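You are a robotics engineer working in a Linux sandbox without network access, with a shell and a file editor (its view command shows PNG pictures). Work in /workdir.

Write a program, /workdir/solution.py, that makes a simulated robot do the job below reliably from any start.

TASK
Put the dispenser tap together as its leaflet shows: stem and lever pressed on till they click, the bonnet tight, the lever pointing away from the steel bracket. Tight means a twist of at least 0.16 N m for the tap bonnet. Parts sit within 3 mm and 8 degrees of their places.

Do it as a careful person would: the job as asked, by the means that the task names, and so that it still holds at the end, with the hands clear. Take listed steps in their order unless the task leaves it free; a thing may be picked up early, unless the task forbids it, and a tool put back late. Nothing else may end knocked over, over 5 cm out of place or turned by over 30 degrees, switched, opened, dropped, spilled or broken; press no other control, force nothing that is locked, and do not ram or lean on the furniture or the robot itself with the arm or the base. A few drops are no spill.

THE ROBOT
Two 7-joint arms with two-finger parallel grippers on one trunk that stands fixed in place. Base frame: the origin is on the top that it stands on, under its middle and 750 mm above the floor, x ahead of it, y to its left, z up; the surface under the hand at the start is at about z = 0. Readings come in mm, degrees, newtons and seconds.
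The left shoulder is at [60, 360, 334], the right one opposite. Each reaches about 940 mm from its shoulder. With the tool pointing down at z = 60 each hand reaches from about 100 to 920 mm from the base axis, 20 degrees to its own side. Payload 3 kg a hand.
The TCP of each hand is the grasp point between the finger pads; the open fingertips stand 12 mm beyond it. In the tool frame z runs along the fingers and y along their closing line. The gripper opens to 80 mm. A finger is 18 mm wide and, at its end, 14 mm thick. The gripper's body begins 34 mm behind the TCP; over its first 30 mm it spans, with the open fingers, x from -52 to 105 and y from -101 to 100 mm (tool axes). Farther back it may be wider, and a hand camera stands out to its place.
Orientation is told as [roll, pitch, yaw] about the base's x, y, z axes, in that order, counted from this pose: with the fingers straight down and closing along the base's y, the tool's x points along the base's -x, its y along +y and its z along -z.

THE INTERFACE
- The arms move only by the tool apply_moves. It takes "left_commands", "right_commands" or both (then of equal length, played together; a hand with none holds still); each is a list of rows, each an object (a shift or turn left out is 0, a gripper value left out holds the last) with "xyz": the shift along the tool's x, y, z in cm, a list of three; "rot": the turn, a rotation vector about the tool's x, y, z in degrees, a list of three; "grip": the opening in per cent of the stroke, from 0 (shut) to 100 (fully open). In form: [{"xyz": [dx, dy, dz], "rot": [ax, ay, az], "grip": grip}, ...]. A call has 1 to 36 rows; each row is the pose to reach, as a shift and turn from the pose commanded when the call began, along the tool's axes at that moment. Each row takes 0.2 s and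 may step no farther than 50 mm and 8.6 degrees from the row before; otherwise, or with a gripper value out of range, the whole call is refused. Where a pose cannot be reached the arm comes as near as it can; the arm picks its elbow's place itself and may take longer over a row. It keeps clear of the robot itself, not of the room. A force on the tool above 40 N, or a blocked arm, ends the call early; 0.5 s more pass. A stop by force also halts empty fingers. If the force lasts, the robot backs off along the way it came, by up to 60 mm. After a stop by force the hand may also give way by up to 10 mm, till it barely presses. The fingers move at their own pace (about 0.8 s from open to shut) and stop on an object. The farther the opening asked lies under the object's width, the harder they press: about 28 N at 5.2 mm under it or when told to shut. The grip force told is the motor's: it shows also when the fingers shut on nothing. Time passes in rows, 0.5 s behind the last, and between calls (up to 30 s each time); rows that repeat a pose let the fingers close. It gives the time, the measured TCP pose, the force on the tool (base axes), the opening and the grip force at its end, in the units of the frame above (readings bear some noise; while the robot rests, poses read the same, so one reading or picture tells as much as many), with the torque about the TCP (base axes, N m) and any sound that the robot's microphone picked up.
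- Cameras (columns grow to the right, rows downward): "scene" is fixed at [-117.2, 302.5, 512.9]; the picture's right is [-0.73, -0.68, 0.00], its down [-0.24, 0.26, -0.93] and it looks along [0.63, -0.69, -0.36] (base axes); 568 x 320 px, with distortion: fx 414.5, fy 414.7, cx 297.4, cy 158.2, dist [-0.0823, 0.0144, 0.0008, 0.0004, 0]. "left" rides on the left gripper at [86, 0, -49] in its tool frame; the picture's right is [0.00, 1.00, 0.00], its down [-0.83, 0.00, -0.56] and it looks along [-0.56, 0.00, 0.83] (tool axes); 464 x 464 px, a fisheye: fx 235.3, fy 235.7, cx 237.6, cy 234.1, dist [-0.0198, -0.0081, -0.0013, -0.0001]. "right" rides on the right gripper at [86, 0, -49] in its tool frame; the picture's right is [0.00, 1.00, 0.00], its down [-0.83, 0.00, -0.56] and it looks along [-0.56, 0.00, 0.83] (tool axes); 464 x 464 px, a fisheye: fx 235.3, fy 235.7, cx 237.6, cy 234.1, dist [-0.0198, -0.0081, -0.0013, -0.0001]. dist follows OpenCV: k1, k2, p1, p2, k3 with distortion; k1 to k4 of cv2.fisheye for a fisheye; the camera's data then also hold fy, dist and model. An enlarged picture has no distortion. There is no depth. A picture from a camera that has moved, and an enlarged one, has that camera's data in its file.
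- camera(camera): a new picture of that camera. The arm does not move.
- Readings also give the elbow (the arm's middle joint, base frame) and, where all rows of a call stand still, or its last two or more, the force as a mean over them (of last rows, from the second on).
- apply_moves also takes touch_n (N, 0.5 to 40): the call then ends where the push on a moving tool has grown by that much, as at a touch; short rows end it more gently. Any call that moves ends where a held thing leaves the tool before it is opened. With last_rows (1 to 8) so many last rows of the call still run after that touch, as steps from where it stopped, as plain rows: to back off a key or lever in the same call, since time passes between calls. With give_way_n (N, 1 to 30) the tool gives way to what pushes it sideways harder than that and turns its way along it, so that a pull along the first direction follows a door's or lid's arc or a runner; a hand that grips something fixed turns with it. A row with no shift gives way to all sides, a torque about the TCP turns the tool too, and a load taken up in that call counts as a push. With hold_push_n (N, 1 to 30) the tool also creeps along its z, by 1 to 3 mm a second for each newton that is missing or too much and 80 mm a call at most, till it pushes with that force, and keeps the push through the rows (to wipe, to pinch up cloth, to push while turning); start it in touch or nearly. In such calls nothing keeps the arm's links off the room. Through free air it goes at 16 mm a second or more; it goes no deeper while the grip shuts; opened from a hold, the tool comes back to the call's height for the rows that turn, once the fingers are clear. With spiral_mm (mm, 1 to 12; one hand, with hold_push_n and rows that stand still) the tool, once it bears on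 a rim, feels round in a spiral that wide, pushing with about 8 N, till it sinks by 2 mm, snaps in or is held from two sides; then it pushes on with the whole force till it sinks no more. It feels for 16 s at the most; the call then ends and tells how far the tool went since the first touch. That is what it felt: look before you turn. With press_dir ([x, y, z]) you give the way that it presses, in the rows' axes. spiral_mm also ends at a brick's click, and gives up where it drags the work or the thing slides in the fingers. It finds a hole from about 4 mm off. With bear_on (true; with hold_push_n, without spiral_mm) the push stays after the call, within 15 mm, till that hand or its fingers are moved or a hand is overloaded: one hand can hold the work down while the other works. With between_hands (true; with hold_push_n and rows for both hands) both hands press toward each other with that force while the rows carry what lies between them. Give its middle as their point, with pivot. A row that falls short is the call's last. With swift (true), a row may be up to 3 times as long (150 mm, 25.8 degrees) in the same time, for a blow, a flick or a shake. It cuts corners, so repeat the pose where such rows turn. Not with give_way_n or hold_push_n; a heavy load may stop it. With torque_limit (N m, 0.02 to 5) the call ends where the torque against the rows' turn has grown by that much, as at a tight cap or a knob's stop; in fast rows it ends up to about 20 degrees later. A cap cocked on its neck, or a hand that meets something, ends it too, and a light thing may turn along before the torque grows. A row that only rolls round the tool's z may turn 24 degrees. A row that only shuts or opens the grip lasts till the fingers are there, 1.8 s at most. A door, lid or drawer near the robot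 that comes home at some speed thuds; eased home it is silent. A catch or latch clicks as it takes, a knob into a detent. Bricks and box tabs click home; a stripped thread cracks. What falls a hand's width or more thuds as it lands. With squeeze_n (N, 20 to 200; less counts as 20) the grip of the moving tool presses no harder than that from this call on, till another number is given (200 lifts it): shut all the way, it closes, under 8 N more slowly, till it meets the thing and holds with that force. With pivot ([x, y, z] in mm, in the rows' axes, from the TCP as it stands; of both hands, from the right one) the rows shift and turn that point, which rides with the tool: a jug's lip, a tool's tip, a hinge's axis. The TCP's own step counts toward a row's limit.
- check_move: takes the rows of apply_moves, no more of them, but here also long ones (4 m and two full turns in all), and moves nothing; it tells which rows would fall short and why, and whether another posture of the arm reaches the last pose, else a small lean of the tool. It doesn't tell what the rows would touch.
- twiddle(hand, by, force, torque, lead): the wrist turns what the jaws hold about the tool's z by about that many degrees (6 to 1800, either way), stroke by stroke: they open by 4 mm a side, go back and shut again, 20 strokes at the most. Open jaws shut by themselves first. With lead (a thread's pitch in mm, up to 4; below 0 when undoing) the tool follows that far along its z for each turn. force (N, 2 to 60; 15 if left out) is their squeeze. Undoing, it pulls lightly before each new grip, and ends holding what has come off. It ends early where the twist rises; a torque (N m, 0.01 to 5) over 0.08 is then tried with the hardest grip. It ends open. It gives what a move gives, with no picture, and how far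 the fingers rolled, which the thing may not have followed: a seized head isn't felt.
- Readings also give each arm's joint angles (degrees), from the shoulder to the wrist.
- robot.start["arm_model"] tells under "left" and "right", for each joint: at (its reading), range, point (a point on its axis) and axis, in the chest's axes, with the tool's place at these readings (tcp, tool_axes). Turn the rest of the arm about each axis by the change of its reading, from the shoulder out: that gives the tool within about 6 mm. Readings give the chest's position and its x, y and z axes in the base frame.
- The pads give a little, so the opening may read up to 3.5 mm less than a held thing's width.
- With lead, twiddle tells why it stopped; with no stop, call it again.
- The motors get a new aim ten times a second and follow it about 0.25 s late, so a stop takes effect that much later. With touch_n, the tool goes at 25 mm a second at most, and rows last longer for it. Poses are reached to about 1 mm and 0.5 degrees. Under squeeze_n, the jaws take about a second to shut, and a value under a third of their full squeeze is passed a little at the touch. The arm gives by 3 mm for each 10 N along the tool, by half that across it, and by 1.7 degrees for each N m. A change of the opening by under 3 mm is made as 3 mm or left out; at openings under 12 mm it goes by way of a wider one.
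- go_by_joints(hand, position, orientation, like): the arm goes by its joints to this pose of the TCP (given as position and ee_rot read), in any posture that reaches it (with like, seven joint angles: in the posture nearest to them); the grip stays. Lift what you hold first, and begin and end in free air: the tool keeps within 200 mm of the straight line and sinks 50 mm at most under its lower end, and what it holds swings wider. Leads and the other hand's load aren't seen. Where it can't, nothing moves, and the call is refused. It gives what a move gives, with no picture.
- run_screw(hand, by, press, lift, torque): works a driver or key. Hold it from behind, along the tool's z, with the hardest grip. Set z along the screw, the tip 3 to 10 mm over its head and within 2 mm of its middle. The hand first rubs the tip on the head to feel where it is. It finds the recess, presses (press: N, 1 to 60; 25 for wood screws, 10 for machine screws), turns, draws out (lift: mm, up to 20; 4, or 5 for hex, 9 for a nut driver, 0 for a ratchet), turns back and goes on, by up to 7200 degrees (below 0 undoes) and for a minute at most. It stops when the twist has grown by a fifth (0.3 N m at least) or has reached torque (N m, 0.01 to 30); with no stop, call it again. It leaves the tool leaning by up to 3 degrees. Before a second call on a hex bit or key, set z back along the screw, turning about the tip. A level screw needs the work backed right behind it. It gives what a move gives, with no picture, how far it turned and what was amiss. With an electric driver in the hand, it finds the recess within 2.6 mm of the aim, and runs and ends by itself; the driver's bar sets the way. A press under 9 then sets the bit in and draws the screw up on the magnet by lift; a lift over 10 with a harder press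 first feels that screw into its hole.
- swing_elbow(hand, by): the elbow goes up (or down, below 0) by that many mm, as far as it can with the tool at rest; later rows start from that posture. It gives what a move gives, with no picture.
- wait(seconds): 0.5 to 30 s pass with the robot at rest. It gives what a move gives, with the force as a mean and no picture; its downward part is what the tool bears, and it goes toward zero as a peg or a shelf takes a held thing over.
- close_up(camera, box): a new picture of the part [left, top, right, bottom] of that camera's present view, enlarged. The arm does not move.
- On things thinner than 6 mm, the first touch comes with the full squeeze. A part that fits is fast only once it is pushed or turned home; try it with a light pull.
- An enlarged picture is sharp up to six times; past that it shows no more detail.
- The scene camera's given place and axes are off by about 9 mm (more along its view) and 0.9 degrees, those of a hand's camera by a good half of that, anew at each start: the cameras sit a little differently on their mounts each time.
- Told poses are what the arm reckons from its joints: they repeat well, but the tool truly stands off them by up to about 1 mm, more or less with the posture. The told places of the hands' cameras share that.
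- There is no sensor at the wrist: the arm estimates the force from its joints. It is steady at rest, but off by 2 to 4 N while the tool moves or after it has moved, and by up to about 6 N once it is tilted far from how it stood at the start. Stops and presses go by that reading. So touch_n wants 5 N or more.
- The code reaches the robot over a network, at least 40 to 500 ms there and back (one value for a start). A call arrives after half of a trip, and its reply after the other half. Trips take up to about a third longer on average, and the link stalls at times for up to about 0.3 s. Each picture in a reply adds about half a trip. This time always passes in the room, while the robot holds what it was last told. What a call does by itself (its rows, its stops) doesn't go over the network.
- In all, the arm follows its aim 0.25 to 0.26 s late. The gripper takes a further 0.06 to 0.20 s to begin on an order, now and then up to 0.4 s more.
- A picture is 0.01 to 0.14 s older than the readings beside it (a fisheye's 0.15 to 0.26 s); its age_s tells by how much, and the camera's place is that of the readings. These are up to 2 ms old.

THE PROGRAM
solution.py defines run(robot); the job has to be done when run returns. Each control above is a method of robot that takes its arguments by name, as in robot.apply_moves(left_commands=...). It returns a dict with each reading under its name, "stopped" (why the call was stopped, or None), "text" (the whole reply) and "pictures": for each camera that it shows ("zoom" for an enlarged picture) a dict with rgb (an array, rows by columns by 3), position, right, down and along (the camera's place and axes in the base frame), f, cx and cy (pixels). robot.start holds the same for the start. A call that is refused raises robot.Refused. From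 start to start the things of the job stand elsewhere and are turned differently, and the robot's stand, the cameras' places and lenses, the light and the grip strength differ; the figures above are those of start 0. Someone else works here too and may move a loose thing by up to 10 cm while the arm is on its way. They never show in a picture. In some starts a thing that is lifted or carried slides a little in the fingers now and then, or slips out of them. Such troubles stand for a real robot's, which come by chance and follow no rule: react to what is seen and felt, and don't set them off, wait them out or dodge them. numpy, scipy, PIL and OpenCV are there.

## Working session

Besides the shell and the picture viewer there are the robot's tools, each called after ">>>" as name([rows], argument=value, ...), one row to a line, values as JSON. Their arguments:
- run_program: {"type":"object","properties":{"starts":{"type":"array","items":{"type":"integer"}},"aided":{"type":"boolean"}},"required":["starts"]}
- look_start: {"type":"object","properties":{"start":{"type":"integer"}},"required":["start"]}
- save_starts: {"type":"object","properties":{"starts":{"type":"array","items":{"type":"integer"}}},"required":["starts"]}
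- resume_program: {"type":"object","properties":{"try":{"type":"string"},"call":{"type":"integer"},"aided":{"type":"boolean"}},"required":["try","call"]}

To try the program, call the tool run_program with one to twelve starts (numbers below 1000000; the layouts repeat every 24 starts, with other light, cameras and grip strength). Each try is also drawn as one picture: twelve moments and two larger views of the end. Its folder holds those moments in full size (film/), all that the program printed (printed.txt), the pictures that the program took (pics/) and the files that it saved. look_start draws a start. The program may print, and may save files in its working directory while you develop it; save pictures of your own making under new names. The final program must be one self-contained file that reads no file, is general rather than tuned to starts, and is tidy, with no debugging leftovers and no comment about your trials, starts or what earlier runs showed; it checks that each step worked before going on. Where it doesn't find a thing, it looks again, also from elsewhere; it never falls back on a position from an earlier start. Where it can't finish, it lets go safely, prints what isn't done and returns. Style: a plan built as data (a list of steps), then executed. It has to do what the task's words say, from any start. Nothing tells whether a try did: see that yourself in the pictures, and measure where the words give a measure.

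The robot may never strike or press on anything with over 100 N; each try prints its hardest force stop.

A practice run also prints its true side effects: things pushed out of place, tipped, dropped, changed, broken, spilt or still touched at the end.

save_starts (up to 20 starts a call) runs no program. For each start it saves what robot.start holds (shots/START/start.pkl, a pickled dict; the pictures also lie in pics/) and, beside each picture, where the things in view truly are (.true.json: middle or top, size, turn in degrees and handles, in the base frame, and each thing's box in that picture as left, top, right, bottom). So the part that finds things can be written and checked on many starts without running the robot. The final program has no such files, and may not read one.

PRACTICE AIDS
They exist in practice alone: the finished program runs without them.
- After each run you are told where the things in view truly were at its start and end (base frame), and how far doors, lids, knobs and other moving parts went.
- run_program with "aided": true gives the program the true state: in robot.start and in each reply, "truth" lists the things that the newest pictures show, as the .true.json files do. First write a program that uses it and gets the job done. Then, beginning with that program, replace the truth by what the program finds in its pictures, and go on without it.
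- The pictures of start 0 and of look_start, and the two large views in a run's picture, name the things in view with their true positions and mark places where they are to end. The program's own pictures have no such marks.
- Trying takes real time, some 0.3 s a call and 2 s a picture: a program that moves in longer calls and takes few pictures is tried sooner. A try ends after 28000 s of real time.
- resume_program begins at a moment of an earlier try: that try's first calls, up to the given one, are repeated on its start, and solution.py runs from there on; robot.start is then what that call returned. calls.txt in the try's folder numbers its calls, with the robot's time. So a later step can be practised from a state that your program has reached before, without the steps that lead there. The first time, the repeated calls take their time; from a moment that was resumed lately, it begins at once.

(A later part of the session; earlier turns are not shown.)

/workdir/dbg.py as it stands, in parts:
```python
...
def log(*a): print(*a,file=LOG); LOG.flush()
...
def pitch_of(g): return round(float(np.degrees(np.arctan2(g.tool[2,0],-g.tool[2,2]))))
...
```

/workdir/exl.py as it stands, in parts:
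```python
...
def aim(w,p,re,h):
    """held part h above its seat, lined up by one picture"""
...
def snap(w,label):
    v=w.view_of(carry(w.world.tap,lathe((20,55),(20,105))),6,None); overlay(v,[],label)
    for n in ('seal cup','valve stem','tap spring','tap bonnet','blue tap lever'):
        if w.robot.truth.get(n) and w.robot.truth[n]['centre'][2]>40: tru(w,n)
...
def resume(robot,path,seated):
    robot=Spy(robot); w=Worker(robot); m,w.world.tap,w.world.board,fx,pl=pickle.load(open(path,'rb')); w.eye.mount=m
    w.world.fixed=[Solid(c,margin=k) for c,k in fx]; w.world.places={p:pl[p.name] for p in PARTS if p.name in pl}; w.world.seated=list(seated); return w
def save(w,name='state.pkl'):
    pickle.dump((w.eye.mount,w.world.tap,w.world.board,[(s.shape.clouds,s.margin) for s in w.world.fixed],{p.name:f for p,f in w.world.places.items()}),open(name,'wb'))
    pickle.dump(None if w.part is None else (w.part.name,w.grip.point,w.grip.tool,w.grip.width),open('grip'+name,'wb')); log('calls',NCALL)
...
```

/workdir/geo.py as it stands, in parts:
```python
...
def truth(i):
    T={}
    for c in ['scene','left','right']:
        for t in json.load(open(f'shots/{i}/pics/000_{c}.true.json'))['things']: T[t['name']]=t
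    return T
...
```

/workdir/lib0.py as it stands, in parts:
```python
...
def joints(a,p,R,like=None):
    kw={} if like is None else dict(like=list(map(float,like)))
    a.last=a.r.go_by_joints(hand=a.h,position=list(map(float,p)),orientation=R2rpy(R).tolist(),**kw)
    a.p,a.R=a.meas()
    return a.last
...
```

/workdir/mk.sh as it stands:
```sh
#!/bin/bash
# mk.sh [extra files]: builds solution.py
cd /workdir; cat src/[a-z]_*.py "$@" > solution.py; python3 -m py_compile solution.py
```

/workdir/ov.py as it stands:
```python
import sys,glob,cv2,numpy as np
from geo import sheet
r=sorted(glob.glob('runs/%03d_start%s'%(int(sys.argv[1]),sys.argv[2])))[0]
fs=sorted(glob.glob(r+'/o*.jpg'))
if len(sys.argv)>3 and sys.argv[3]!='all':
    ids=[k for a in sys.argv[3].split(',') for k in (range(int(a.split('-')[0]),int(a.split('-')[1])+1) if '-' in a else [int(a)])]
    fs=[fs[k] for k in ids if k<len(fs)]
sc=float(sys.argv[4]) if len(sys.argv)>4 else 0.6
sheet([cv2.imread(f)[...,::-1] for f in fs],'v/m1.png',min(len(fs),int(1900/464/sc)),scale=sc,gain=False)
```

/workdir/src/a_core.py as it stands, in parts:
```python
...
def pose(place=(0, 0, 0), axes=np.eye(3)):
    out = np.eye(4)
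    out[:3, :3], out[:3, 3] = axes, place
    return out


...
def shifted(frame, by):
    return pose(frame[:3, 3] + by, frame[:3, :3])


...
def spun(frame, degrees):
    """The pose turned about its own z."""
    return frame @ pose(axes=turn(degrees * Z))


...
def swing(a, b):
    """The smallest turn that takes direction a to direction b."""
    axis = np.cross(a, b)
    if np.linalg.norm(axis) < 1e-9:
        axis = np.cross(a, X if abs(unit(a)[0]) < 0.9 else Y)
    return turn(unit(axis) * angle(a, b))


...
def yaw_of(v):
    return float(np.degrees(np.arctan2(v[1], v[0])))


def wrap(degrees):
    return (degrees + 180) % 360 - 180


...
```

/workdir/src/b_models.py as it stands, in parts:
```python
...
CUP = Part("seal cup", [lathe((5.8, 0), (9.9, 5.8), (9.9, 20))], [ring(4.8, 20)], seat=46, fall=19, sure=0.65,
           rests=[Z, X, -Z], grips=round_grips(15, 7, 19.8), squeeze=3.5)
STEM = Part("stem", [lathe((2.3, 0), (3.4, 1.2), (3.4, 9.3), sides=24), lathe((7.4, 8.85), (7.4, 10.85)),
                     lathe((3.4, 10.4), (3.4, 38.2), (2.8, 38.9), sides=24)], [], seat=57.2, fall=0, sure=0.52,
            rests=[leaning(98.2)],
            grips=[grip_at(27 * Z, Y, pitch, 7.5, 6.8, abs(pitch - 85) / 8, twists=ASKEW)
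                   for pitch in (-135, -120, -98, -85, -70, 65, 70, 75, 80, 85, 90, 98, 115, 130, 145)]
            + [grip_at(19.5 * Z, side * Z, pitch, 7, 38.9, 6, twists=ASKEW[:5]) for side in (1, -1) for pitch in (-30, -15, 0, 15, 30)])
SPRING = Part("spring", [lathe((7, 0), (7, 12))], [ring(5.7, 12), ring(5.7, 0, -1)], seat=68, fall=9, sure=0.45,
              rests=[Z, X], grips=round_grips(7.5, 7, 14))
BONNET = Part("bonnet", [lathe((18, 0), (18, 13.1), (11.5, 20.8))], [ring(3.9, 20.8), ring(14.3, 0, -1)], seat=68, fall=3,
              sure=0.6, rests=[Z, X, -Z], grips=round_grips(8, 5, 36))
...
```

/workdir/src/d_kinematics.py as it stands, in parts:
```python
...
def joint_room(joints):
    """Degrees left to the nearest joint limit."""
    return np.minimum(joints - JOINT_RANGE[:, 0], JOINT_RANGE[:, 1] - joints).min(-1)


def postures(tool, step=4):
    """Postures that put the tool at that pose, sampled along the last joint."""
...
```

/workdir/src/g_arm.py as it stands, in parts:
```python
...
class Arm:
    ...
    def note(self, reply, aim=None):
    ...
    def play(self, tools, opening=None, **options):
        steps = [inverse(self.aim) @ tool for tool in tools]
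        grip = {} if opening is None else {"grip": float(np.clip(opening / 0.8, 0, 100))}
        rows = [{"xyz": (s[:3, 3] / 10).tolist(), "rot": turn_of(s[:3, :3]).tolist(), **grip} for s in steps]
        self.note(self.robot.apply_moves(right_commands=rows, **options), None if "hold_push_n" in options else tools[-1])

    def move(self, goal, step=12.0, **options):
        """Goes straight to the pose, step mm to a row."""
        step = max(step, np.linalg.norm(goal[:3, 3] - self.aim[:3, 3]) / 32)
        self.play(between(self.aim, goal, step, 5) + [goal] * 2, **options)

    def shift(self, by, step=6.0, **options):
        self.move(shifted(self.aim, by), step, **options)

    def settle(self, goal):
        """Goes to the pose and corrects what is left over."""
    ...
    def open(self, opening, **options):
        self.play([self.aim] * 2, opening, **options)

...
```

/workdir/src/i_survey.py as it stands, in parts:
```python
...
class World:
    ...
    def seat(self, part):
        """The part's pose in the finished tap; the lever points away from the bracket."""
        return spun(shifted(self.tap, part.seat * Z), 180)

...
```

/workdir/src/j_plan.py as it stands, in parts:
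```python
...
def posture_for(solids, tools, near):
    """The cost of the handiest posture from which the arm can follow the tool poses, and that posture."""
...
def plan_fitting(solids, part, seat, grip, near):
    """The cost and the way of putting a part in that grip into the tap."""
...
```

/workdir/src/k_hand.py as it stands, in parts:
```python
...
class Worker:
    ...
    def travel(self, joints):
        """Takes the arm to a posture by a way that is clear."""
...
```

View /workdir/v/m1.png

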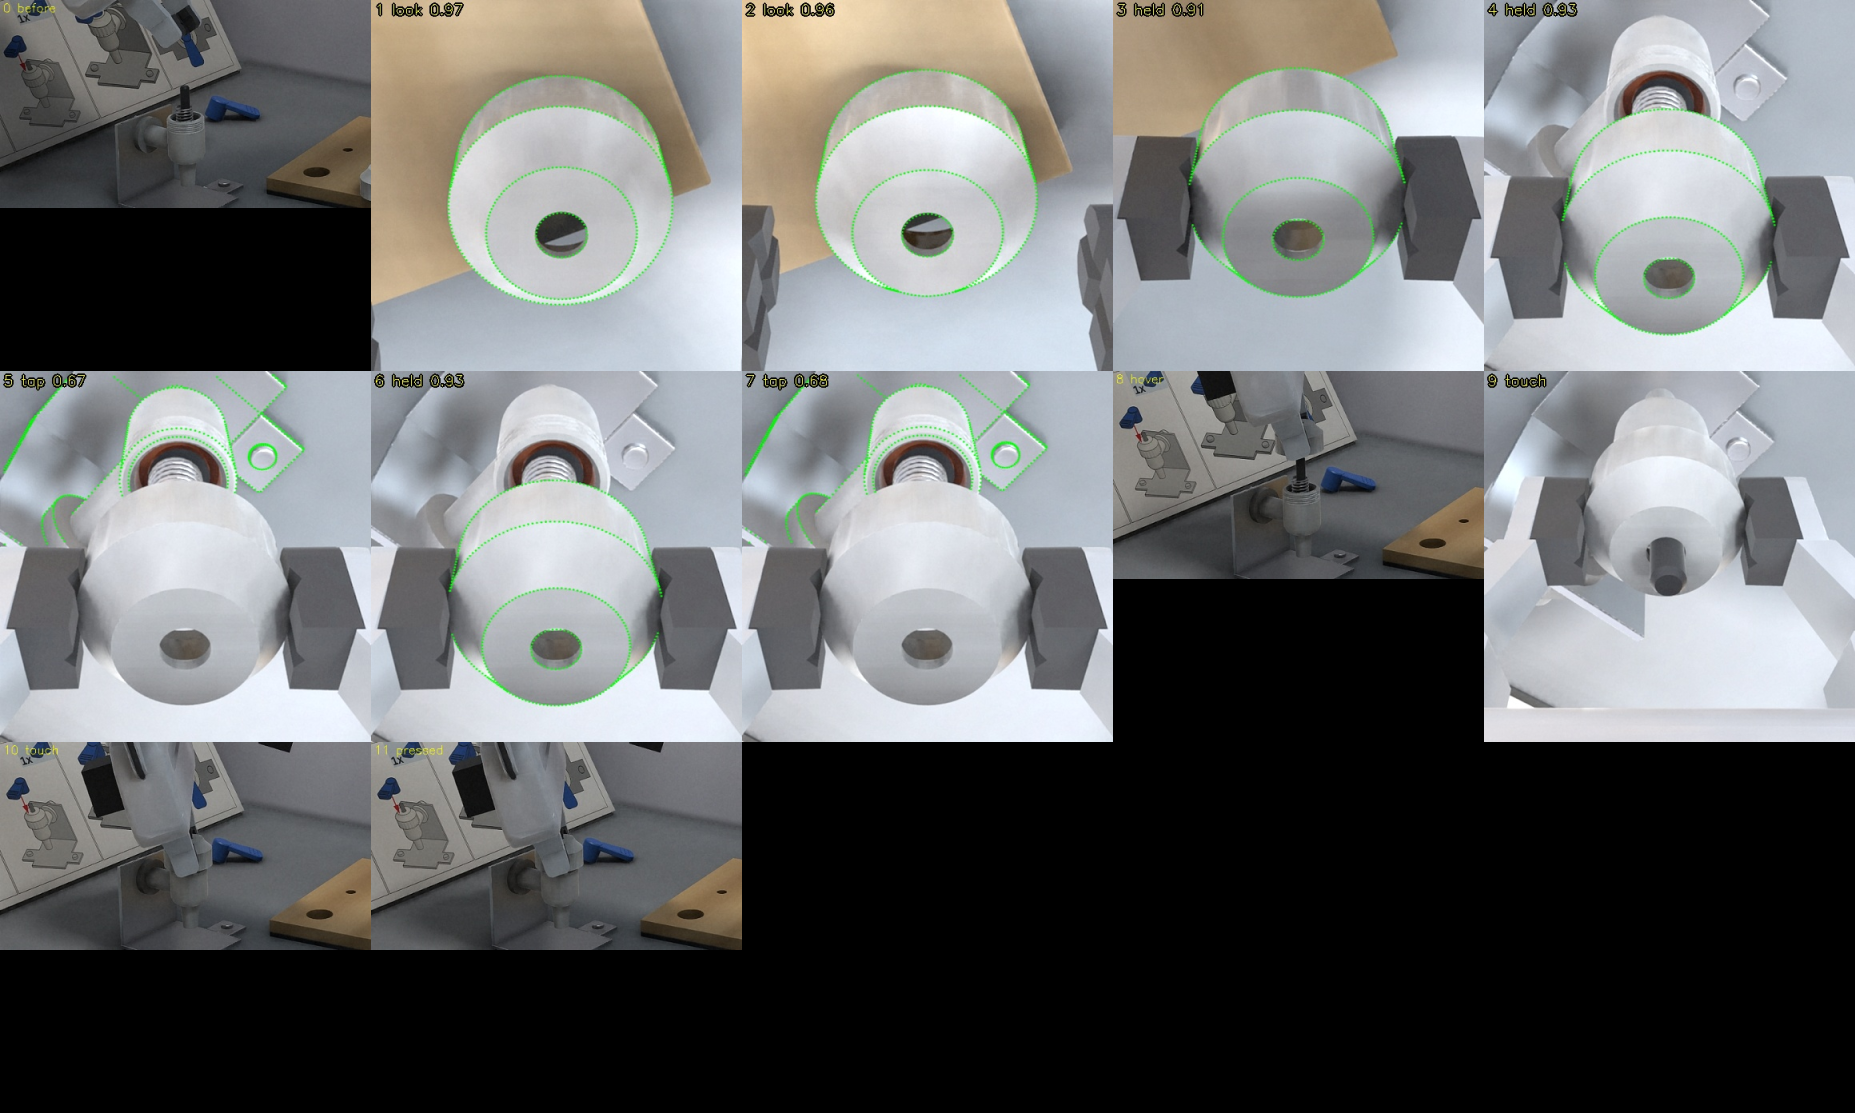

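```bash
cd /workdir; tail -2 runs/017_start16/calls.txt; cat > ex8.py <<'E'

def run(robot):
    w=resume(robot,'/workdir/runs/017_start16/state2.pkl',[CUP,STEM,SPRING]); a=w.arm
    a.open(46); a.shift(Z*35); w.world.places[BONNET]=w.world.seat(BONNET); snap(w,'released'); 
    w.world.places[STEM]=w.world.seat(STEM)
    g=[g for g in BONNET.grips if pitch_of(g)==0][0]
    S=w.world.fixed
    for sp in range(0,360,30):
        T=spun(w.world.seat(BONNET),sp)@g.tool; c,j=posture_for(S,[shifted(T,Z*30),T],a.joints); log(sp,c,j)
    c,re=plan_fitting(S,BONNET,w.world.seat(BONNET),g,a.joints); log('FIT',c,re.goal[:3,3],re.joints.round())
    w.travel(re.joints); a.move(shifted(re.goal,Z*8)); a.settle(re.goal); snap(w,'around'); save(w)
    for k in range(8):
        r=w.robot.twiddle(hand='right',by=180,lead=2,torque=0.2); a.note(r); log(r['text'][-400:]); snap(w,'tw%d'%k)
        if r['stopped']: break
    save(w,'state2.pkl')
E
sed -i "s/for n in ('seal cup','valve stem','tap spring','tap bonnet','blue tap lever'):/for n in ('tap bonnet','blue tap lever'):/; s/\[2\]>78/[2]>60/" exl.py; ./mk.sh dbg.py exl.py ex8.py
```

```text
195 280.5 s apply_moves
196 280.7 s close_up
```

>>> resume_program(try="017_start16", call=196, aided=true)

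```text
start 16: the program ran to its end; ended at 406 s after 22 calls; force stops 1, the hardest at 40 N; side effects: tap bonnet is still touched; picture: runs/018_start16/film.png
truly, at the start (base frame, mm): seal cup middle [279.0, -174.0, 10.0], turned 60.0 degrees; tap spring middle [449.0, -449.0, 6.0], turned 170.0 degrees; valve stem middle [401.0, -292.0, 6.0], turned -19.0 degrees; tap bonnet middle [209.0, -291.0, 24.0], turned -17.0 degrees; blue tap lever middle [442.0, -391.0, 6.0], turned -46.0 degrees; mill spindle middle [403.0, 5.0, 68.0], turned -90.0 degrees; dispenser tap leaflet middle [616.0, -295.0, 133.0], turned -87.0 degrees; spring collar middle [403.0, 59.0, 18.0], turned -90.0 degrees; domed nut middle [346.0, 2.0, 23.0], turned -90.0 degrees; tap parts board middle [254.0, -356.0, 13.0], turned -82.0 degrees; mill spring middle [403.0, 113.0, 20.0], turned -90.0 degrees; thumb nut middle [346.0, 56.0, 21.0], turned -90.0 degrees; thumb nut middle [346.0, 109.0, 21.0], turned -90.0 degrees; grind ring middle [406.0, 167.0, 21.0], turned -90.0 degrees; mill parts board middle [348.0, 85.0, 11.0], turned -90.0 degrees; crank knob middle [290.0, 30.0, 29.0], turned -90.0 degrees
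truly, at the end (base frame, mm): tap spring middle [339.0, -215.0, 74.0], turned 60.0 degrees; valve stem middle [338.0, -215.0, 77.0], turned -68.0 degrees; tap bonnet middle [338.0, -215.0, 73.0], turned -40.0 degrees; blue tap lever middle [442.0, -391.0, 6.0], turned -46.0 degrees; tap parts board middle [254.0, -356.0, 13.0], turned -82.0 degrees; domed nut middle [346.0, 2.0, 23.0], turned -90.0 degrees; mill spindle middle [403.0, 5.0, 68.0], turned -90.0 degrees; crank knob middle [290.0, 30.0, 29.0], turned -90.0 degrees; thumb nut middle [346.0, 56.0, 21.0], turned -90.0 degrees; dispenser tap leaflet middle [616.0, -295.0, 133.0], turned -87.0 degrees; spring collar middle [403.0, 59.0, 18.0], turned -90.0 degrees; mill parts board middle [348.0, 85.0, 11.0], turned -90.0 degrees; thumb nut middle [346.0, 109.0, 21.0], turned -90.0 degrees; mill spring middle [403.0, 113.0, 20.0], turned -90.0 degrees; mill crank middle [288.0, 131.0, 25.0], turned -90.0 degrees; hand mill leaflet middle [642.0, 330.0, 133.0], turned -90.0 degrees
```

```bash
cd /workdir; cut -c1-420 runs/018_start16/log.txt | sed 's/right joints allow.*//' | grep -v "^truth\|^right\|^chest\|^left"; python3 ov.py 18 16 all 0.6
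```

```text
#1 t284 apply 2  p [ 340.4 -213.7   81.8] q [118  24 -79 159  38  39 -38] F [-1.4  0.8  1.1] Tz -0.07 op 46.3 0.0   
#2 t287 apply 8  p [ 340.4 -214.   114.2] q [132  27 -95 159  35  46 -37] F [ 0.6  1.6 -2.2] Tz -0.16 op 46.3 0.0   
  TRUTH {'name': 'tap bonnet', 'centre': [338.0, -215.0, 78.0], 'tilt': 0, 'yaw': -52.0, 'foot_top_z': [68.0, 88.0]}
0 5.470022813619845 [ -4.1  15.9  37.1 140.5 159.5 -28.2  50. ]
30 5.470022813619879 [ -4.1  15.9  37.1 140.5 159.5 -28.2  20. ]
60 5.470022813619845 [ -4.1  15.9  37.1 140.5 159.5 -28.2 -10. ]
90 5.470022813619879 [ -4.1  15.9  37.1 140.5 159.5 -28.2 -40. ]
120 5.470022813619913 [ -4.1  15.9  37.1 140.5 159.5 -28.2 -70. ]
150 7.05710565668055 [-13.8  18.2  48.9 141.4 151.2 -29.4 -90.9]
180 7.057105656680564 [ -13.8   18.2   48.9  141.4  151.2  -29.4 -120.9]
210 7.057105656680572 [ -13.8   18.2   48.9  141.4  151.2  -29.4 -150.9]
240 7.057105656680551 [ -13.8   18.2   48.9  141.4  151.2  -29.4 -180.9]
270 7.165283277183037 [  66.6   17.6  -46.3  141.2 -153.3  -29.1   87.8]
300 7.58610521021734 [-118.3  -16.4  139.6  140.7 -157.5  -28.5   62.3]
330 5.470022813619879 [ -4.1  15.9  37.1 140.5 159.5 -28.2  80. ]
FIT 5.325025637984286 [ 339.1 -215.1   81.4] [ 146.   34. -103.  167.   60.   39.    2.]
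#4 t289 go_by 0  p [ 338.6 -215.6  125.9] q [ 145   35 -102  167   62   40    1] F [-2.2  0.2 -1.7] Tz -0.15 op 46.3 0.0  dev 1  
#5 t291 apply 6  p [ 339.1 -214.9   89.1] q [132  27 -86 165  66  30  -2] F [-1.1  1.   0.9] Tz 0.06 op 46.3 0.0   
#6 t293 apply 4  p [ 338.6 -215.2   81.3] q [128  26 -82 165  68  28  -4] F [-1.3  0.9  0.2] Tz -0.03 op 46.3 0.0   
#7 t294 apply 3  p [ 338.8 -215.2   81.3] q [127  26 -82 165  68  28  -4] F [-1.   0.5 -0.7] Tz -0.01 op 46.3 0.0   
  TRUTH {'name': 'tap bonnet', 'centre': [338.0, -215.0, 78.0], 'tilt': 0, 'yaw': -52.0, 'foot_top_z': [68.0, 88.0]}
calls [8]
#9 t312 twidd 0 {'by': 180, 'lead': 2, 'torque': 0.2} p [ 339.  -214.4   80.6] q [125  19 -81 166  60  22   1] F [-1.5 -0.3 -0.3] Tz -0.05 op 54.1 0.1   fingers rolled: 180.0 / strokes: 3
 0.1, -14.8]
fingers rolled: 180.0
strokes: 3
  TRUTH {'name': 'tap bonnet', 'centre': [338.0, -215.0, 77.0], 'tilt': 0, 'yaw': 128.0, 'foot_top_z': [67.0, 87.0]}
#11 t331 twidd 0 {'by': 180, 'lead': 2, 'torque': 0.2} p [ 338.6 -215.    79.4] q [123  15 -80 167  56  18   4] F [-2.   0.4 -0.5] Tz -0.03 op 54.1 0.1   fingers rolled: 180.0 / strokes: 3
 -0.2, -15.0]
fingers rolled: 180.0
strokes: 3
  TRUTH {'name': 'tap bonnet', 'centre': [338.0, -215.0, 76.0], 'tilt': 0, 'yaw': -51.0, 'foot_top_z': [66.0, 87.0]}
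#13 t350 twidd 0 {'by': 180, 'lead': 2, 'torque': 0.2} p [ 339.  -214.4   79.2] q [122  13 -80 167  53  17   6] F [-0.7 -0.3 -0.1] Tz -0.02 op 54.1 0.0   fingers rolled: 180.0 / strokes: 3
, -0.1, -15.2]
fingers rolled: 180.0
strokes: 3
  TRUTH {'name': 'tap bonnet', 'centre': [338.0, -215.0, 76.0], 'tilt': 0, 'yaw': 128.0, 'foot_top_z': [65.0, 86.0]}
#15 t369 twidd 0 {'by': 180, 'lead': 2, 'torque': 0.2} p [ 338.  -214.9   80.9] q [124  12 -83 168  50  16   8] F [-0.7  0.6 -1.3] Tz -0.09 op 54.3 0.0   fingers rolled: 180.0 / strokes: 3
0.6, 0.0, -15.2]
fingers rolled: 180.0
strokes: 3
  TRUTH {'name': 'tap bonnet', 'centre': [338.0, -215.0, 75.0], 'tilt': 0, 'yaw': -51.0, 'foot_top_z': [65.0, 85.0]}
#17 t388 twidd 0 {'by': 180, 'lead': 2, 'torque': 0.2} p [ 338.5 -214.8   80. ] q [123  12 -82 167  52  16   7] F [-2.2 -1.1 -1.5] Tz 0.05 op 54.1 0.1   fingers rolled: 180.0 / strokes: 3
 -0.2, -15.4]
fingers rolled: 180.0
strokes: 3
  TRUTH {'name': 'tap bonnet', 'centre': [338.0, -215.0, 74.0], 'tilt': 0, 'yaw': 129.0, 'foot_top_z': [64.0, 84.0]}
#19 t405 twidd 0 {'by': 180, 'lead': 2, 'torque': 0.2} p [ 337.1 -215.1   78.7] q [122  10 -81 168  47  14   3] F [ 0.9  0.4 -1. ] Tz 0.04 op 35.4 19.6  the force on the tool passed its limit at 40 N (the readings are from after stops so far: 1, the hardest at 40 N / stopped: the force on the tool passed its limit at 40 N (the readings are from after the stop); the commanded pose is now the measured one / fingers rol
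int angles: [121.5, 10.1, -81.0, 168.1, 46.8, 14.1, 3.1]
stops so far: 1, the hardest at 40 N
stopped: the force on the tool passed its limit at 40 N (the readings are from after the stop); the commanded pose is now the measured one
fingers rolled: 136.0
strokes: 3
  TRUTH {'name': 'tap bonnet', 'centre': [338.0, -215.0, 73.0], 'tilt': 0, 'yaw': -39.0, 'foot_top_z': [63.0, 84.0]}
calls [20]
```

```bash
cd /workdir; tail -23 runs/018_start16/calls.txt | tr '\n' ';'; cat > ex9.py <<'E'

def run(robot):
    w=resume(robot,'/workdir/runs/017_start16/state2.pkl',[CUP,STEM,SPRING]); a=w.arm
    a.open(46); a.shift(Z*35); w.world.places[BONNET]=w.world.seat(BONNET)
    g=[g for g in BONNET.grips if pitch_of(g)==0][0]
    S=w.world.fixed
    T=w.world.seat(BONNET)@g.tool
    P=postures(shifted(T,Z*30),2); P=P[(abs(P[:,4])>120)&(abs(P[:,0])<90)]; j=P[joint_room(np.c_[P[:,:6],0*P[:,6]]).argmax()].copy(); j[6]=-120; log(j)
    w.travel(j); a.shift(-Z*30); snap(w,'around'); log(w.robot.truth['tap bonnet']); save(w)
    T=pose(T[:3,3],a.aim[:3,:3])
    for k in range(5):
        a.open(0)
        a.play([shifted(spun(T,15*i),-Z*1.5*15*i/360) for i in range(1,13)])
        a.open(44)
        T=shifted(T,-Z*0.75)
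        a.play([spun(T,180-22.5*i) for i in range(1,9)]); snap(w,'s%d'%k)
    save(w,'state2.pkl')
    a.open(0)
    for i in range(1,25):
        a.play([shifted(spun(T,10*i-5*m),-Z*1.5*10*i/360) for m in (1,0)])
        if abs(a.torque[2])>0.35 or a.stopped: break
    snap(w,'end'); log(w.robot.truth['tap bonnet'])
E
./mk.sh dbg.py exl.py ex9.py
```

```text
196 280.7 s close_up;197 282.1 s wait;198 282.3 s camera;199 284.2 s apply_moves;200 286.6 s apply_moves;201 286.8 s close_up;202 289.3 s go_by_joints;203 291.2 s apply_moves;204 292.7 s apply_moves;205 294.0 s apply_moves;206 294.3 s close_up;207 312.4 s twiddle;208 312.6 s close_up;209 330.9 s twiddle;210 331.2 s close_up;211 349.9 s twiddle;212 350.1 s close_up;213 368.6 s twiddle;214 368.8 s close_up;215 387.6 s twiddle;216 387.9 s close_up;217 405.1 s twiddle;218 405.4 s close_up;
```

>>> resume_program(try="017_start16", call=196, aided=true)

```text
start 16: the program ran to its end; ended at 373 s after 59 calls; force stops 0; side effects: tap bonnet is still touched; picture: runs/019_start16/film.png
truly, at the start (base frame, mm): seal cup middle [279.0, -174.0, 10.0], turned 60.0 degrees; tap spring middle [449.0, -449.0, 6.0], turned 170.0 degrees; valve stem middle [401.0, -292.0, 6.0], turned -19.0 degrees; tap bonnet middle [209.0, -291.0, 24.0], turned -17.0 degrees; blue tap lever middle [442.0, -391.0, 6.0], turned -46.0 degrees; mill spindle middle [403.0, 5.0, 68.0], turned -90.0 degrees; dispenser tap leaflet middle [616.0, -295.0, 133.0], turned -87.0 degrees; spring collar middle [403.0, 59.0, 18.0], turned -90.0 degrees; domed nut middle [346.0, 2.0, 23.0], turned -90.0 degrees; tap parts board middle [254.0, -356.0, 13.0], turned -82.0 degrees; mill spring middle [403.0, 113.0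, 20.0], turned -90.0 degrees; thumb nut middle [346.0, 56.0, 21.0], turned -90.0 degrees; thumb nut middle [346.0, 109.0, 21.0], turned -90.0 degrees; grind ring middle [406.0, 167.0, 21.0], turned -90.0 degrees; mill parts board middle [348.0, 85.0, 11.0], turned -90.0 degrees; crank knob middle [290.0, 30.0, 29.0], turned -90.0 degrees
truly, at the end (base frame, mm): valve stem middle [338.0, -215.0, 77.0], turned -68.0 degrees; tap bonnet middle [338.0, -215.0, 73.0], turned -52.0 degrees; blue tap lever middle [442.0, -391.0, 6.0], turned -46.0 degrees; tap parts board middle [254.0, -356.0, 13.0], turned -82.0 degrees; domed nut middle [346.0, 2.0, 23.0], turned -90.0 degrees; mill spindle middle [403.0, 5.0, 68.0], turned -90.0 degrees; crank knob middle [290.0, 30.0, 29.0], turned -90.0 degrees; thumb nut middle [346.0, 56.0, 21.0], turned -90.0 degrees; dispenser tap leaflet middle [616.0, -295.0, 133.0], turned -87.0 degrees; spring collar middle [403.0, 59.0, 18.0], turned -90.0 degrees; mill parts board middle [348.0, 85.0, 11.0], turned -90.0 degrees; thumb nut middle [346.0, 109.0, 21.0], turned -90.0 degrees; mill spring middle [403.0, 113.0, 20.0], turned -90.0 degrees; mill crank middle [288.0, 131.0, 25.0], turned -90.0 degrees; hand mill leaflet middle [642.0, 330.0, 133.0], turned -90.0 degrees; cone burr middle [342.0, 165.0, 23.0], turned -90.0 degrees
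```

```bash
cd /workdir; cut -c1-220 runs/019_start16/log.txt | sed 's/right joints allow.*//' | grep -v "^truth\|^right\|^chest\|^left"
```

```text
#1 t284 apply 2  p [ 340.4 -213.7   81.8] q [118  24 -79 159  38  39 -38] F [-1.4  0.8  1.1] Tz -0.07 op 46.3 0.0   
#2 t287 apply 8  p [ 340.2 -213.9  113.9] q [132  27 -95 159  35  46 -37] F [ 0.6  1.6 -2.2] Tz -0.16 op 46.3 0.1   
[  -5.2   16.1   38.5  140.6  158.6  -28.3 -120. ]
#3 t289 go_by 0  p [ 454.8 -286.5  134.9] q [ 92  -7 -91 155  60  34 -56] F [-2.7 -0.6 -2. ] Tz -0.19 op 46.3 0.1  dev 2  
#4 t291 go_by 0  p [ 459.  -261.3   96.2] q [ 77  14 -52 154  64  12 -49] F [0.  0.4 0.1] Tz 0.1 op 46.3 0.0  dev 4  
#5 t293 go_by 0  p [ 507.8 -184.3  146. ] q [ 53  10 -20 143  96   0 -73] F [-0.9 -2.4 -3.3] Tz 0.13 op 46.3 0.0  dev 2  
#6 t295 go_by 0  p [ 500.1 -103.1  215.2] q [ 29   6  13 133 123 -12 -90] F [-0.4 -1.2 -2.7] Tz 0.14 op 46.3 0.0  dev 10  
#7 t297 go_by 0  p [ 339.  -215.7  111.1] q [  -5   16   39  141  158  -28 -120] F [-0.8  0.6 -0.8] Tz -0.01 op 46.3 0.1  dev 0  
#8 t299 apply 8  p [ 338.7 -215.4   81.4] q [   0   20   34  141  152  -24 -113] F [-0.8  2.   0.7] Tz -0.09 op 46.3 0.0   
  TRUTH {'name': 'tap bonnet', 'centre': [338.0, -215.0, 78.0], 'tilt': 0, 'yaw': -52.0, 'foot_top_z': [68.0, 88.0]}
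{'name': 'tap bonnet', 'centre': [338.0, -215.0, 78.0], 'size': [36.0, 36.0, 20.0], 'yaw': -52.0, 'tilt': 0, 'foot_top_z': [68.0, 88.0]}
calls [9]
#10 t301 apply 2  p [ 339.1 -215.3   81.6] q [   0   20   34  141  152  -25 -113] F [-1.   1.7  0.3] Tz -0.05 op 35.1 31.8   
#11 t304 apply 12  p [ 336.2 -214.8   80.7] q [  2  20  33 141 154 -24  65] F [-10.5   2.9   0.2] Tz 0.01 op 35.1 31.9   
#12 t306 apply 2  p [ 336.2 -214.8   80.6] q [  2  20  32 141 154 -25  66] F [-1.9  0.2 -0.9] Tz -0.01 op 44.2 0.2   
#13 t308 apply 8  p [ 339.4 -214.6   80. ] q [-24  31  63 146 122 -33 -82] F [-0.4  2.2  0. ] Tz -0.07 op 44.2 0.0   
  TRUTH {'name': 'tap bonnet', 'centre': [338.0, -215.0, 77.0], 'tilt': 0, 'yaw': 128.0, 'foot_top_z': [67.0, 87.0]}
#15 t310 apply 2  p [ 338.6 -214.7   80.3] q [-24  31  63 146 122 -32 -82] F [-2.4  2.5  0.5] Tz -0.07 op 35.1 31.8   
#16 t313 apply 12  p [ 337.2 -214.6   79.1] q [  1  20  34 141 153 -24  67] F [-7.  -1.5  0.5] Tz -0.14 op 35.1 31.5   
#17 t315 apply 2  p [ 337.2 -214.7   79.1] q [  1  20  33 141 152 -24  67] F [ 0.6 -0.8  0.5] Tz -0.08 op 44.2 0.0   
#18 t317 apply 8  p [ 339.2 -214.9   79.4] q [-24  31  64 146 122 -33 -82] F [-1.5  1.1 -0.4] Tz -0.05 op 44.2 0.0   
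  TRUTH {'name': 'tap bonnet', 'centre': [338.0, -215.0, 76.0], 'tilt': 0, 'yaw': -52.0, 'foot_top_z': [66.0, 87.0]}
#20 t320 apply 2  p [ 339.4 -214.7   79.5] q [-24  31  63 146 122 -33 -82] F [-1.5  1.5 -0.4] Tz -0.12 op 35.1 31.2   
#21 t323 apply 12  p [ 336.5 -214.6   78.7] q [  1  20  34 141 152 -24  68] F [-10.    1.3   0.5] Tz -0.04 op 35.1 31.9   
#22 t325 apply 2  p [ 336.5 -214.6   78.6] q [  1  20  34 141 152 -24  68] F [-1.9 -0.6  1.1] Tz -0.09 op 44.2 0.0   
#23 t327 apply 8  p [ 338.8 -215.3   79.1] q [-24  31  64 146 121 -33 -81] F [-0.6  1.7 -1.3] Tz -0.02 op 44.2 0.0   
  TRUTH {'name': 'tap bonnet', 'centre': [338.0, -215.0, 76.0], 'tilt': 0, 'yaw': 128.0, 'foot_top_z': [65.0, 86.0]}
#25 t329 apply 2  p [ 338.9 -214.8   79.2] q [-24  31  64 146 121 -33 -81] F [ 0.2  3.9 -1.5] Tz -0.08 op 35.1 31.8   
#26 t332 apply 12  p [ 336.7 -214.7   78.2] q [  1  21  33 141 152 -24  68] F [-9.8  1.2 -0.1] Tz 0.0 op 35.1 32.2   
#27 t334 apply 2  p [ 336.6 -214.7   78.2] q [  1  21  33 141 152 -24  68] F [-0.1 -0.9 -1.1] Tz -0.05 op 44.2 0.0   
#28 t336 apply 8  p [ 339.1 -215.4   78.5] q [-24  31  64 146 121 -33 -82] F [-1.1  1.1 -1.5] Tz -0.05 op 44.2 0.2   
  TRUTH {'name': 'tap bonnet', 'centre': [338.0, -215.0, 75.0], 'tilt': 0, 'yaw': -53.0, 'foot_top_z': [65.0, 85.0]}
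#30 t338 apply 2  p [ 339.3 -214.9   78.4] q [-24  31  63 146 121 -33 -81] F [-0.7  3.7 -1.7] Tz 0.05 op 35.1 31.8   
#31 t341 apply 12  p [ 336.4 -214.7   77.6] q [  3  20  32 141 154 -24  66] F [-9.5  3.7  0.7] Tz 0.06 op 35.1 32.1   
#32 t343 apply 2  p [ 336.4 -214.7   77.5] q [  3  20  32 141 153 -24  66] F [-1.3  0.6  0.7] Tz -0.03 op 44.2 0.1   
#33 t345 apply 8  p [ 339.  -214.7   77.6] q [-24  31  63 146 121 -33 -81] F [-0.6 -0.2 -0.3] Tz -0.16 op 44.2 0.1   
  TRUTH {'name': 'tap bonnet', 'centre': [338.0, -215.0, 74.0], 'tilt': 0, 'yaw': 127.0, 'foot_top_z': [64.0, 84.0]}
calls [34]
#35 t347 apply 2  p [ 339.  -214.6   77.7] q [-24  31  63 146 121 -33 -81] F [ 0.  -0.2 -0.8] Tz -0.12 op 35.1 32.0   
#36 t348 apply 2  p [ 338.9 -214.9   77.6] q [-20  28  58 145 126 -30 -76] F [-0.1 -0.7  0.2] Tz 0.05 op 35.1 32.0   
#37 t350 apply 2  p [ 338.8 -215.1   77.6] q [-18  27  56 145 129 -29 -68] F [-0.4 -0.3 -1.3] Tz -0.12 op 35.1 32.2   
#38 t352 apply 2  p [ 338.8 -215.6   77.3] q [-16  26  54 144 131 -28 -61] F [-2.3  0.4 -0.8] Tz -0.06 op 35.1 31.6   
#39 t353 apply 2  p [ 338.6 -215.7   77.2] q [-14  25  52 144 134 -28 -53] F [-4.4 -1.  -2.9] Tz -0.03 op 35.1 32.4   
#40 t354 apply 2  p [ 338.4 -215.9   77.2] q [-12  24  49 143 136 -27 -46] F [-3.5  0.6 -4.2] Tz -0.01 op 35.1 32.0   
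#41 t355 apply 2  p [ 338.1 -215.7   77.1] q [-10  24  47 143 139 -26 -38] F [-3.5 -0.2 -2.7] Tz 0.14 op 35.1 32.3   
#42 t356 apply 2  p [ 337.9 -215.8   77. ] q [ -8  23  44 143 141 -26 -31] F [-4.3  0.2 -3.1] Tz -0.05 op 35.1 31.9   
#43 t358 apply 2  p [ 337.7 -215.8   77. ] q [ -6  22  42 142 144 -26 -23] F [-6.1 -3.3 -3.4] Tz 0.03 op 35.1 31.7   
#44 t359 apply 2  p [ 337.5 -215.9   77. ] q [ -4  22  39 142 146 -25 -16] F [-5.3 -1.  -3.4] Tz -0.07 op 35.1 31.3   
#45 t360 apply 2  p [ 337.3 -215.9   77. ] q [ -2  21  37 142 148 -25  -8] F [-4.9 -1.7 -3.1] Tz -0.09 op 35.1 31.5   
#46 t361 apply 2  p [ 337.1 -215.8   76.9] q [  0  21  34 141 151 -24  -1] F [-6.1 -3.5 -3.4] Tz -0.01 op 35.1 32.1   
#47 t362 apply 2  p [ 337.  -215.7   76.8] q [  3  21  32 141 153 -24   6] F [-6.5 -0.5 -2.3] Tz 0.01 op 35.1 31.9   
#48 t363 apply 2  p [ 337.  -215.6   76.8] q [  2  21  33 141 152 -24  17] F [-7.1  1.5 -2.8] Tz 0.01 op 35.1 31.7   
#49 t364 apply 2  p [ 336.9 -215.4   76.7] q [  4  20  30 141 155 -24  24] F [-8.3  1.3 -3.9] Tz -0.05 op 35.1 32.1   
#50 t365 apply 2  p [ 336.9 -215.3   76.7] q [  2  21  33 141 152 -24  37] F [-9.3 -0.2 -2.4] Tz -0.01 op 35.1 31.7   
#51 t367 apply 2  p [ 336.8 -215.1   76.7] q [  1  21  33 141 152 -24  48] F [-8.4  1.5 -3.4] Tz 0.1 op 35.1 32.3   
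#52 t368 apply 2  p [ 337.3 -214.8   76.7] q [  1  21  34 141 152 -24  57] F [-7.5 -0.3 -3. ] Tz 0.09 op 35.1 31.8   
#53 t369 apply 2  p [ 338.5 -214.9   76.9] q [  1  21  34 141 151 -24  68] F [-3.9  3.2 -4.4] Tz 0.06 op 35.1 32.0   
#54 t370 apply 2  p [ 339.3 -215.3   76.8] q [  3  20  31 141 153 -24  75] F [ 0.4 -1.1 -3.7] Tz 0.23 op 35.1 31.9   
#55 t371 apply 2  p [ 338.9 -215.4   77.6] q [  5  20  29 140 156 -24  83] F [-0.4 -0.6 -4.5] Tz 0.21 op 35.4 31.6   
#56 t372 apply 2  p [ 338.9 -215.7   78.1] q [  7  20  26 140 158 -24  90] F [-2.7 -0.9 -2.9] Tz 0.4 op 34.6 30.5   
  TRUTH {'name': 'tap bonnet', 'centre': [338.0, -215.0, 73.0], 'tilt': 0, 'yaw': -52.0, 'foot_top_z': [63.0, 84.0]}
{'name': 'tap bonnet', 'centre': [338.0, -215.0, 73.0], 'size': [36.0, 36.0, 20.0], 'yaw': -52.0, 'tilt': 0, 'foot_top_z': [63.0, 84.0]}
```

```bash
cd /workdir; sed -n '231,233p' runs/019_start16/calls.txt; cat > ex9.py <<'E'

def run(robot):
    w=resume(robot,'/workdir/runs/019_start16/state2.pkl',[CUP,STEM,SPRING]); a=w.arm
    T=pose((337.8,-214.9,77.0),swing(a.tool[:3,2],-Z)@a.tool[:3,:3]); a.move(T); a.open(0)
    def rd(n=1):
        for i in range(n): r=w.robot.wait(seconds=1); a.note(r,a.aim)
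        log('   yaw %.1f aim %.1f'%(yaw_of(a.tool[:3,0]),yaw_of(a.aim[:3,0])),r['right_torque'])
    rd(3)
    a.play([shifted(spun(T,10*i),-Z*1.5*10*i/360) for i in range(1,17)],torque_limit=0.2); rd(2); snap(w,'a')
    for i in range(14):
        a.play([spun(a.aim,2.5)]*2); rd()
        if i%2: snap(w,'b')
        if a.stopped: break
    log(w.robot.wait(seconds=3)['text'][:900])
E
./mk.sh dbg.py exl.py ex9.py
```

```text
231 345.3 s apply_moves
232 345.5 s close_up
233 347.4 s apply_moves
```

>>> resume_program(try="019_start16", call=232, aided=true)

```text
start 16: the program ran to its end; ended at 410 s after 47 calls; force stops 0; side effects: tap bonnet is still touched; picture: runs/020_start16/film.png
truly, at the start (base frame, mm): seal cup middle [279.0, -174.0, 10.0], turned 60.0 degrees; tap spring middle [449.0, -449.0, 6.0], turned 170.0 degrees; valve stem middle [401.0, -292.0, 6.0], turned -19.0 degrees; tap bonnet middle [209.0, -291.0, 24.0], turned -17.0 degrees; blue tap lever middle [442.0, -391.0, 6.0], turned -46.0 degrees; mill spindle middle [403.0, 5.0, 68.0], turned -90.0 degrees; dispenser tap leaflet middle [616.0, -295.0, 133.0], turned -87.0 degrees; spring collar middle [403.0, 59.0, 18.0], turned -90.0 degrees; domed nut middle [346.0, 2.0, 23.0], turned -90.0 degrees; tap parts board middle [254.0, -356.0, 13.0], turned -82.0 degrees; mill spring middle [403.0, 113.0, 20.0], turned -90.0 degrees; thumb nut middle [346.0, 56.0, 21.0], turned -90.0 degrees; thumb nut middle [346.0, 109.0, 21.0], turned -90.0 degrees; grind ring middle [406.0, 167.0, 21.0], turned -90.0 degrees; mill parts board middle [348.0, 85.0, 11.0], turned -90.0 degrees; crank knob middle [290.0, 30.0, 29.0], turned -90.0 degrees
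truly, at the end (base frame, mm): valve stem middle [338.0, -215.0, 77.0], turned -68.0 degrees; tap bonnet middle [338.0, -215.0, 73.0], turned -52.0 degrees; blue tap lever middle [442.0, -391.0, 6.0], turned -46.0 degrees; tap parts board middle [254.0, -356.0, 13.0], turned -82.0 degrees; domed nut middle [346.0, 2.0, 23.0], turned -90.0 degrees; mill spindle middle [403.0, 5.0, 68.0], turned -90.0 degrees; crank knob middle [290.0, 30.0, 29.0], turned -90.0 degrees; thumb nut middle [346.0, 56.0, 21.0], turned -90.0 degrees; dispenser tap leaflet middle [616.0, -295.0, 133.0], turned -87.0 degrees; spring collar middle [403.0, 59.0, 18.0], turned -90.0 degrees; mill parts board middle [348.0, 85.0, 11.0], turned -90.0 degrees; thumb nut middle [346.0, 109.0, 21.0], turned -90.0 degrees; mill spring middle [403.0, 113.0, 20.0], turned -90.0 degrees; mill crank middle [288.0, 131.0, 25.0], turned -90.0 degrees; hand mill leaflet middle [642.0, 330.0, 133.0], turned -90.0 degrees; cone burr middle [342.0, 165.0, 23.0], turned -90.0 degrees
```

```bash
cd /workdir; cut -c1-220 runs/020_start16/log.txt | sed 's/right joints allow.*//; s/q \[[^]]*\]//; s/.name.: .tap bonnet., //' | grep -v "^truth\|^chest\|^left\|apply 2"
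```

```text
#1 t348 apply 3  p [ 338.  -214.9   77.1]  F [ 0.4 -0.6 -0.3] Tz -0.02 op 44.2 0.0   
#3 t352 wait 0 {'seconds': 1} p [ 338.  -214.6   77.1]  F [ 0.2 -0.8  0. ] Tz -0.04 op 35.1 31.8   
#4 t354 wait 0 {'seconds': 1} p [ 338.  -214.6   77.1]  F [ 0.2 -0.7  0. ] Tz -0.05 op 35.1 31.7   
#5 t356 wait 0 {'seconds': 1} p [ 338.  -214.6   77.1]  F [ 0.1 -0.7  0.1] Tz -0.05 op 35.1 31.9   
   yaw 171.2 aim 171.1 [0.18, 0.2, -0.05]
#6 t360 apply 16 {'torque_limit': 0.2} p [ 337.8 -214.9   76.3]  F [-1.7  0.6 -0.4] Tz -0.15 op 35.1 31.4   
#7 t361 wait 0 {'seconds': 1} p [ 337.8 -214.9   76.3]  F [-1.3  0.3 -0.5] Tz -0.19 op 35.1 32.0   
#8 t363 wait 0 {'seconds': 1} p [ 337.8 -214.9   76.3]  F [-1.2  0.3 -0.4] Tz -0.19 op 35.1 31.9   
   yaw 11.2 aim 11.1 [-0.1, -0.12, -0.19]
  TRUTH {'centre': [338.0, -215.0, 73.0], 'tilt': 0, 'yaw': -33.0, 'foot_top_z': [63.0, 84.0]}
#11 t366 wait 0 {'seconds': 1} p [ 337.8 -214.9   76.2]  F [-1.3  0.5 -0.6] Tz 0.0 op 35.1 31.8   
   yaw 8.9 aim 8.6 [-0.17, -0.08, 0.0]
#13 t369 wait 0 {'seconds': 1} p [ 337.8 -214.9   76.2]  F [-0.6  0.5 -0.1] Tz 0.11 op 35.1 31.9   
   yaw 6.7 aim 6.1 [-0.14, 0.06, 0.11]
  TRUTH {'centre': [338.0, -215.0, 73.0], 'tilt': 0, 'yaw': -38.0, 'foot_top_z': [63.0, 84.0]}
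#16 t372 wait 0 {'seconds': 1} p [ 337.8 -214.9   76.2]  F [ 0.1  1.1 -0.1] Tz 0.29 op 35.1 32.1   
   yaw 4.2 aim 3.6 [-0.18, 0.11, 0.29]
#18 t375 wait 0 {'seconds': 1} p [ 337.7 -214.9   76.2]  F [-0.9  1.   1.3] Tz 0.02 op 35.1 31.6   
   yaw 1.5 aim 1.1 [-0.34, -0.04, 0.02]
  TRUTH {'centre': [338.0, -215.0, 73.0], 'tilt': 0, 'yaw': -43.0, 'foot_top_z': [63.0, 84.0]}
#21 t378 wait 0 {'seconds': 1} p [ 337.7 -214.9   76.2]  F [-0.5  1.4 -0.4] Tz 0.26 op 35.1 32.3   
   yaw -0.7 aim -1.4 [-0.09, 0.05, 0.26]
#23 t381 wait 0 {'seconds': 1} p [ 337.7 -214.9   76.2]  F [1.  2.2 0.2] Tz 0.21 op 35.1 31.8   
   yaw -3.7 aim -3.9 [-0.26, 0.27, 0.21]
  TRUTH {'centre': [338.0, -215.0, 73.0], 'tilt': 0, 'yaw': -47.0, 'foot_top_z': [63.0, 84.0]}
#26 t384 wait 0 {'seconds': 1} p [ 337.8 -214.8   76.2]  F [1.6 0.6 1.3] Tz -0.02 op 35.1 31.4   
   yaw -6.2 aim -6.4 [-0.1, 0.25, -0.02]
#28 t387 wait 0 {'seconds': 1} p [ 337.8 -214.8   76.2]  F [1.4 0.4 1.2] Tz 0.11 op 35.1 31.8   
   yaw -8.8 aim -8.9 [-0.05, 0.14, 0.11]
  TRUTH {'centre': [338.0, -215.0, 73.0], 'tilt': 0, 'yaw': -51.0, 'foot_top_z': [63.0, 84.0]}
#31 t390 wait 0 {'seconds': 1} p [ 337.8 -214.8   76.1]  F [ 0.9 -0.1  1.2] Tz 0.18 op 35.1 32.1   
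   yaw -10.8 aim -11.4 [-0.04, 0.27, 0.18]
#33 t394 wait 0 {'seconds': 1} p [ 337.8 -214.9   76.1]  F [ 0.5 -0.7  0.4] Tz 0.14 op 35.1 32.2   
   yaw -13.4 aim -13.9 [0.0, 0.12, 0.14]
  TRUTH {'centre': [338.0, -215.0, 73.0], 'tilt': 0, 'yaw': -52.0, 'foot_top_z': [63.0, 84.0]}
#36 t397 wait 0 {'seconds': 1} p [ 337.8 -214.8   76.2]  F [ 0.5  0.2 -0.1] Tz 0.18 op 35.1 31.2   
   yaw -16.0 aim -16.4 [-0.11, 0.08, 0.18]
#38 t400 wait 0 {'seconds': 1} p [ 337.5 -214.8   76.2]  F [-1.3  0.1  0. ] Tz 0.27 op 35.1 31.5   
   yaw -18.3 aim -18.9 [0.1, 0.01, 0.27]
  TRUTH {'centre': [338.0, -215.0, 73.0], 'tilt': 0, 'yaw': -52.0, 'foot_top_z': [63.0, 84.0]}
#41 t403 wait 0 {'seconds': 1} p [ 338.1 -215.    76.3]  F [-0.8 -1.6 -0.3] Tz 0.12 op 35.1 32.7   
   yaw -20.8 aim -21.4 [0.12, -0.15, 0.12]
#43 t406 wait 0 {'seconds': 1} p [ 337.9 -214.9   76.5]  F [-0.6 -0.1 -1.1] Tz 0.12 op 35.1 32.5   
   yaw -23.3 aim -23.9 [-0.04, -0.1, 0.12]
  TRUTH {'centre': [338.0, -215.0, 73.0], 'tilt': 0, 'yaw': -52.0, 'foot_top_z': [63.0, 84.0]}
#45 t410 wait 0 {'seconds': 3} p [ 337.9 -214.9   76.5]  F [-0.5  0.  -1.1] Tz 0.11 op 35.1 31.9   
clock: 410.2
right_position: [337.9, -214.9, 76.5]
right_ee_rot: [0.0, 0.3, 156.6]
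right_wrist_force: [-0.5, 0.0, -1.1]
right_mean force: [-0.57, -0.02, -1.06]
right_torque: [-0.05, -0.11, 0.11]
right_opening: 35.1
right_grip_force: 31.9
right_joint angles: [5.7, 19.9, 28.3, 140.7, 155.2, -23.3, 78.9]
right_elbow: [230.9, -304.0, 606.0]
```

```bash
cd /workdir; cat > ex9.py <<'E'

def run(robot):
    w=resume(robot,'/workdir/runs/019_start16/state2.pkl',[CUP,STEM,SPRING]); a=w.arm
    T=pose((337.8,-214.9,76.5),swing(a.tool[:3,2],-Z)@a.tool[:3,:3]); a.move(T); a.open(0)
    a.play([spun(T,10*i) for i in range(1,20)]); a.open(44); a.play([spun(T,190-19*i) for i in range(1,11)])
    global log
    lg=log
    for op in (44,0):
        log=lambda *x:None
        a.open(op); R=[]
        for i in range(24):
            a.play([spun(T,7*i+3.5),spun(T,7*i+7)]); R.append([a.torque[2],a.opening,*a.force,a.tool[2,3],wrap(yaw_of(a.tool[:3,0])-yaw_of(a.aim[:3,0]))])
            if a.stopped or 'heard' in a.text: lg(a.stopped,a.text[-200:])
        R=np.array(R); lg(op,np.round(R[:,0]*100),R[:,0].mean(),R[:,0].std()); lg(R[:,1:].T)
        a.open(44); a.play([spun(T,168-21*i) for i in range(1,9)]); a.move(T)
        for lim in (0.05,0.1,0.15,0.2,0.25,0.3,0.4):
            a.open(op); a.play([spun(T,4*i) for i in range(1,21)],torque_limit=lim); lg(lim,'turned %.1f'%-wrap(yaw_of(a.tool[:3,0])-yaw_of(T[:3,0])),a.torque[2],a.force,a.opening,a.stopped,'heard' in a.text)
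            a.open(44); a.move(T)
    log=lg; snap(w,'a')
    r=w.robot.twiddle(hand='right',by=120,lead=1.5,torque=0.2); a.note(r); log(r['stopped'],r['text'][-300:]); snap(w,'tw')
E
./mk.sh dbg.py exl.py ex9.py
```

```text
(no output)
```

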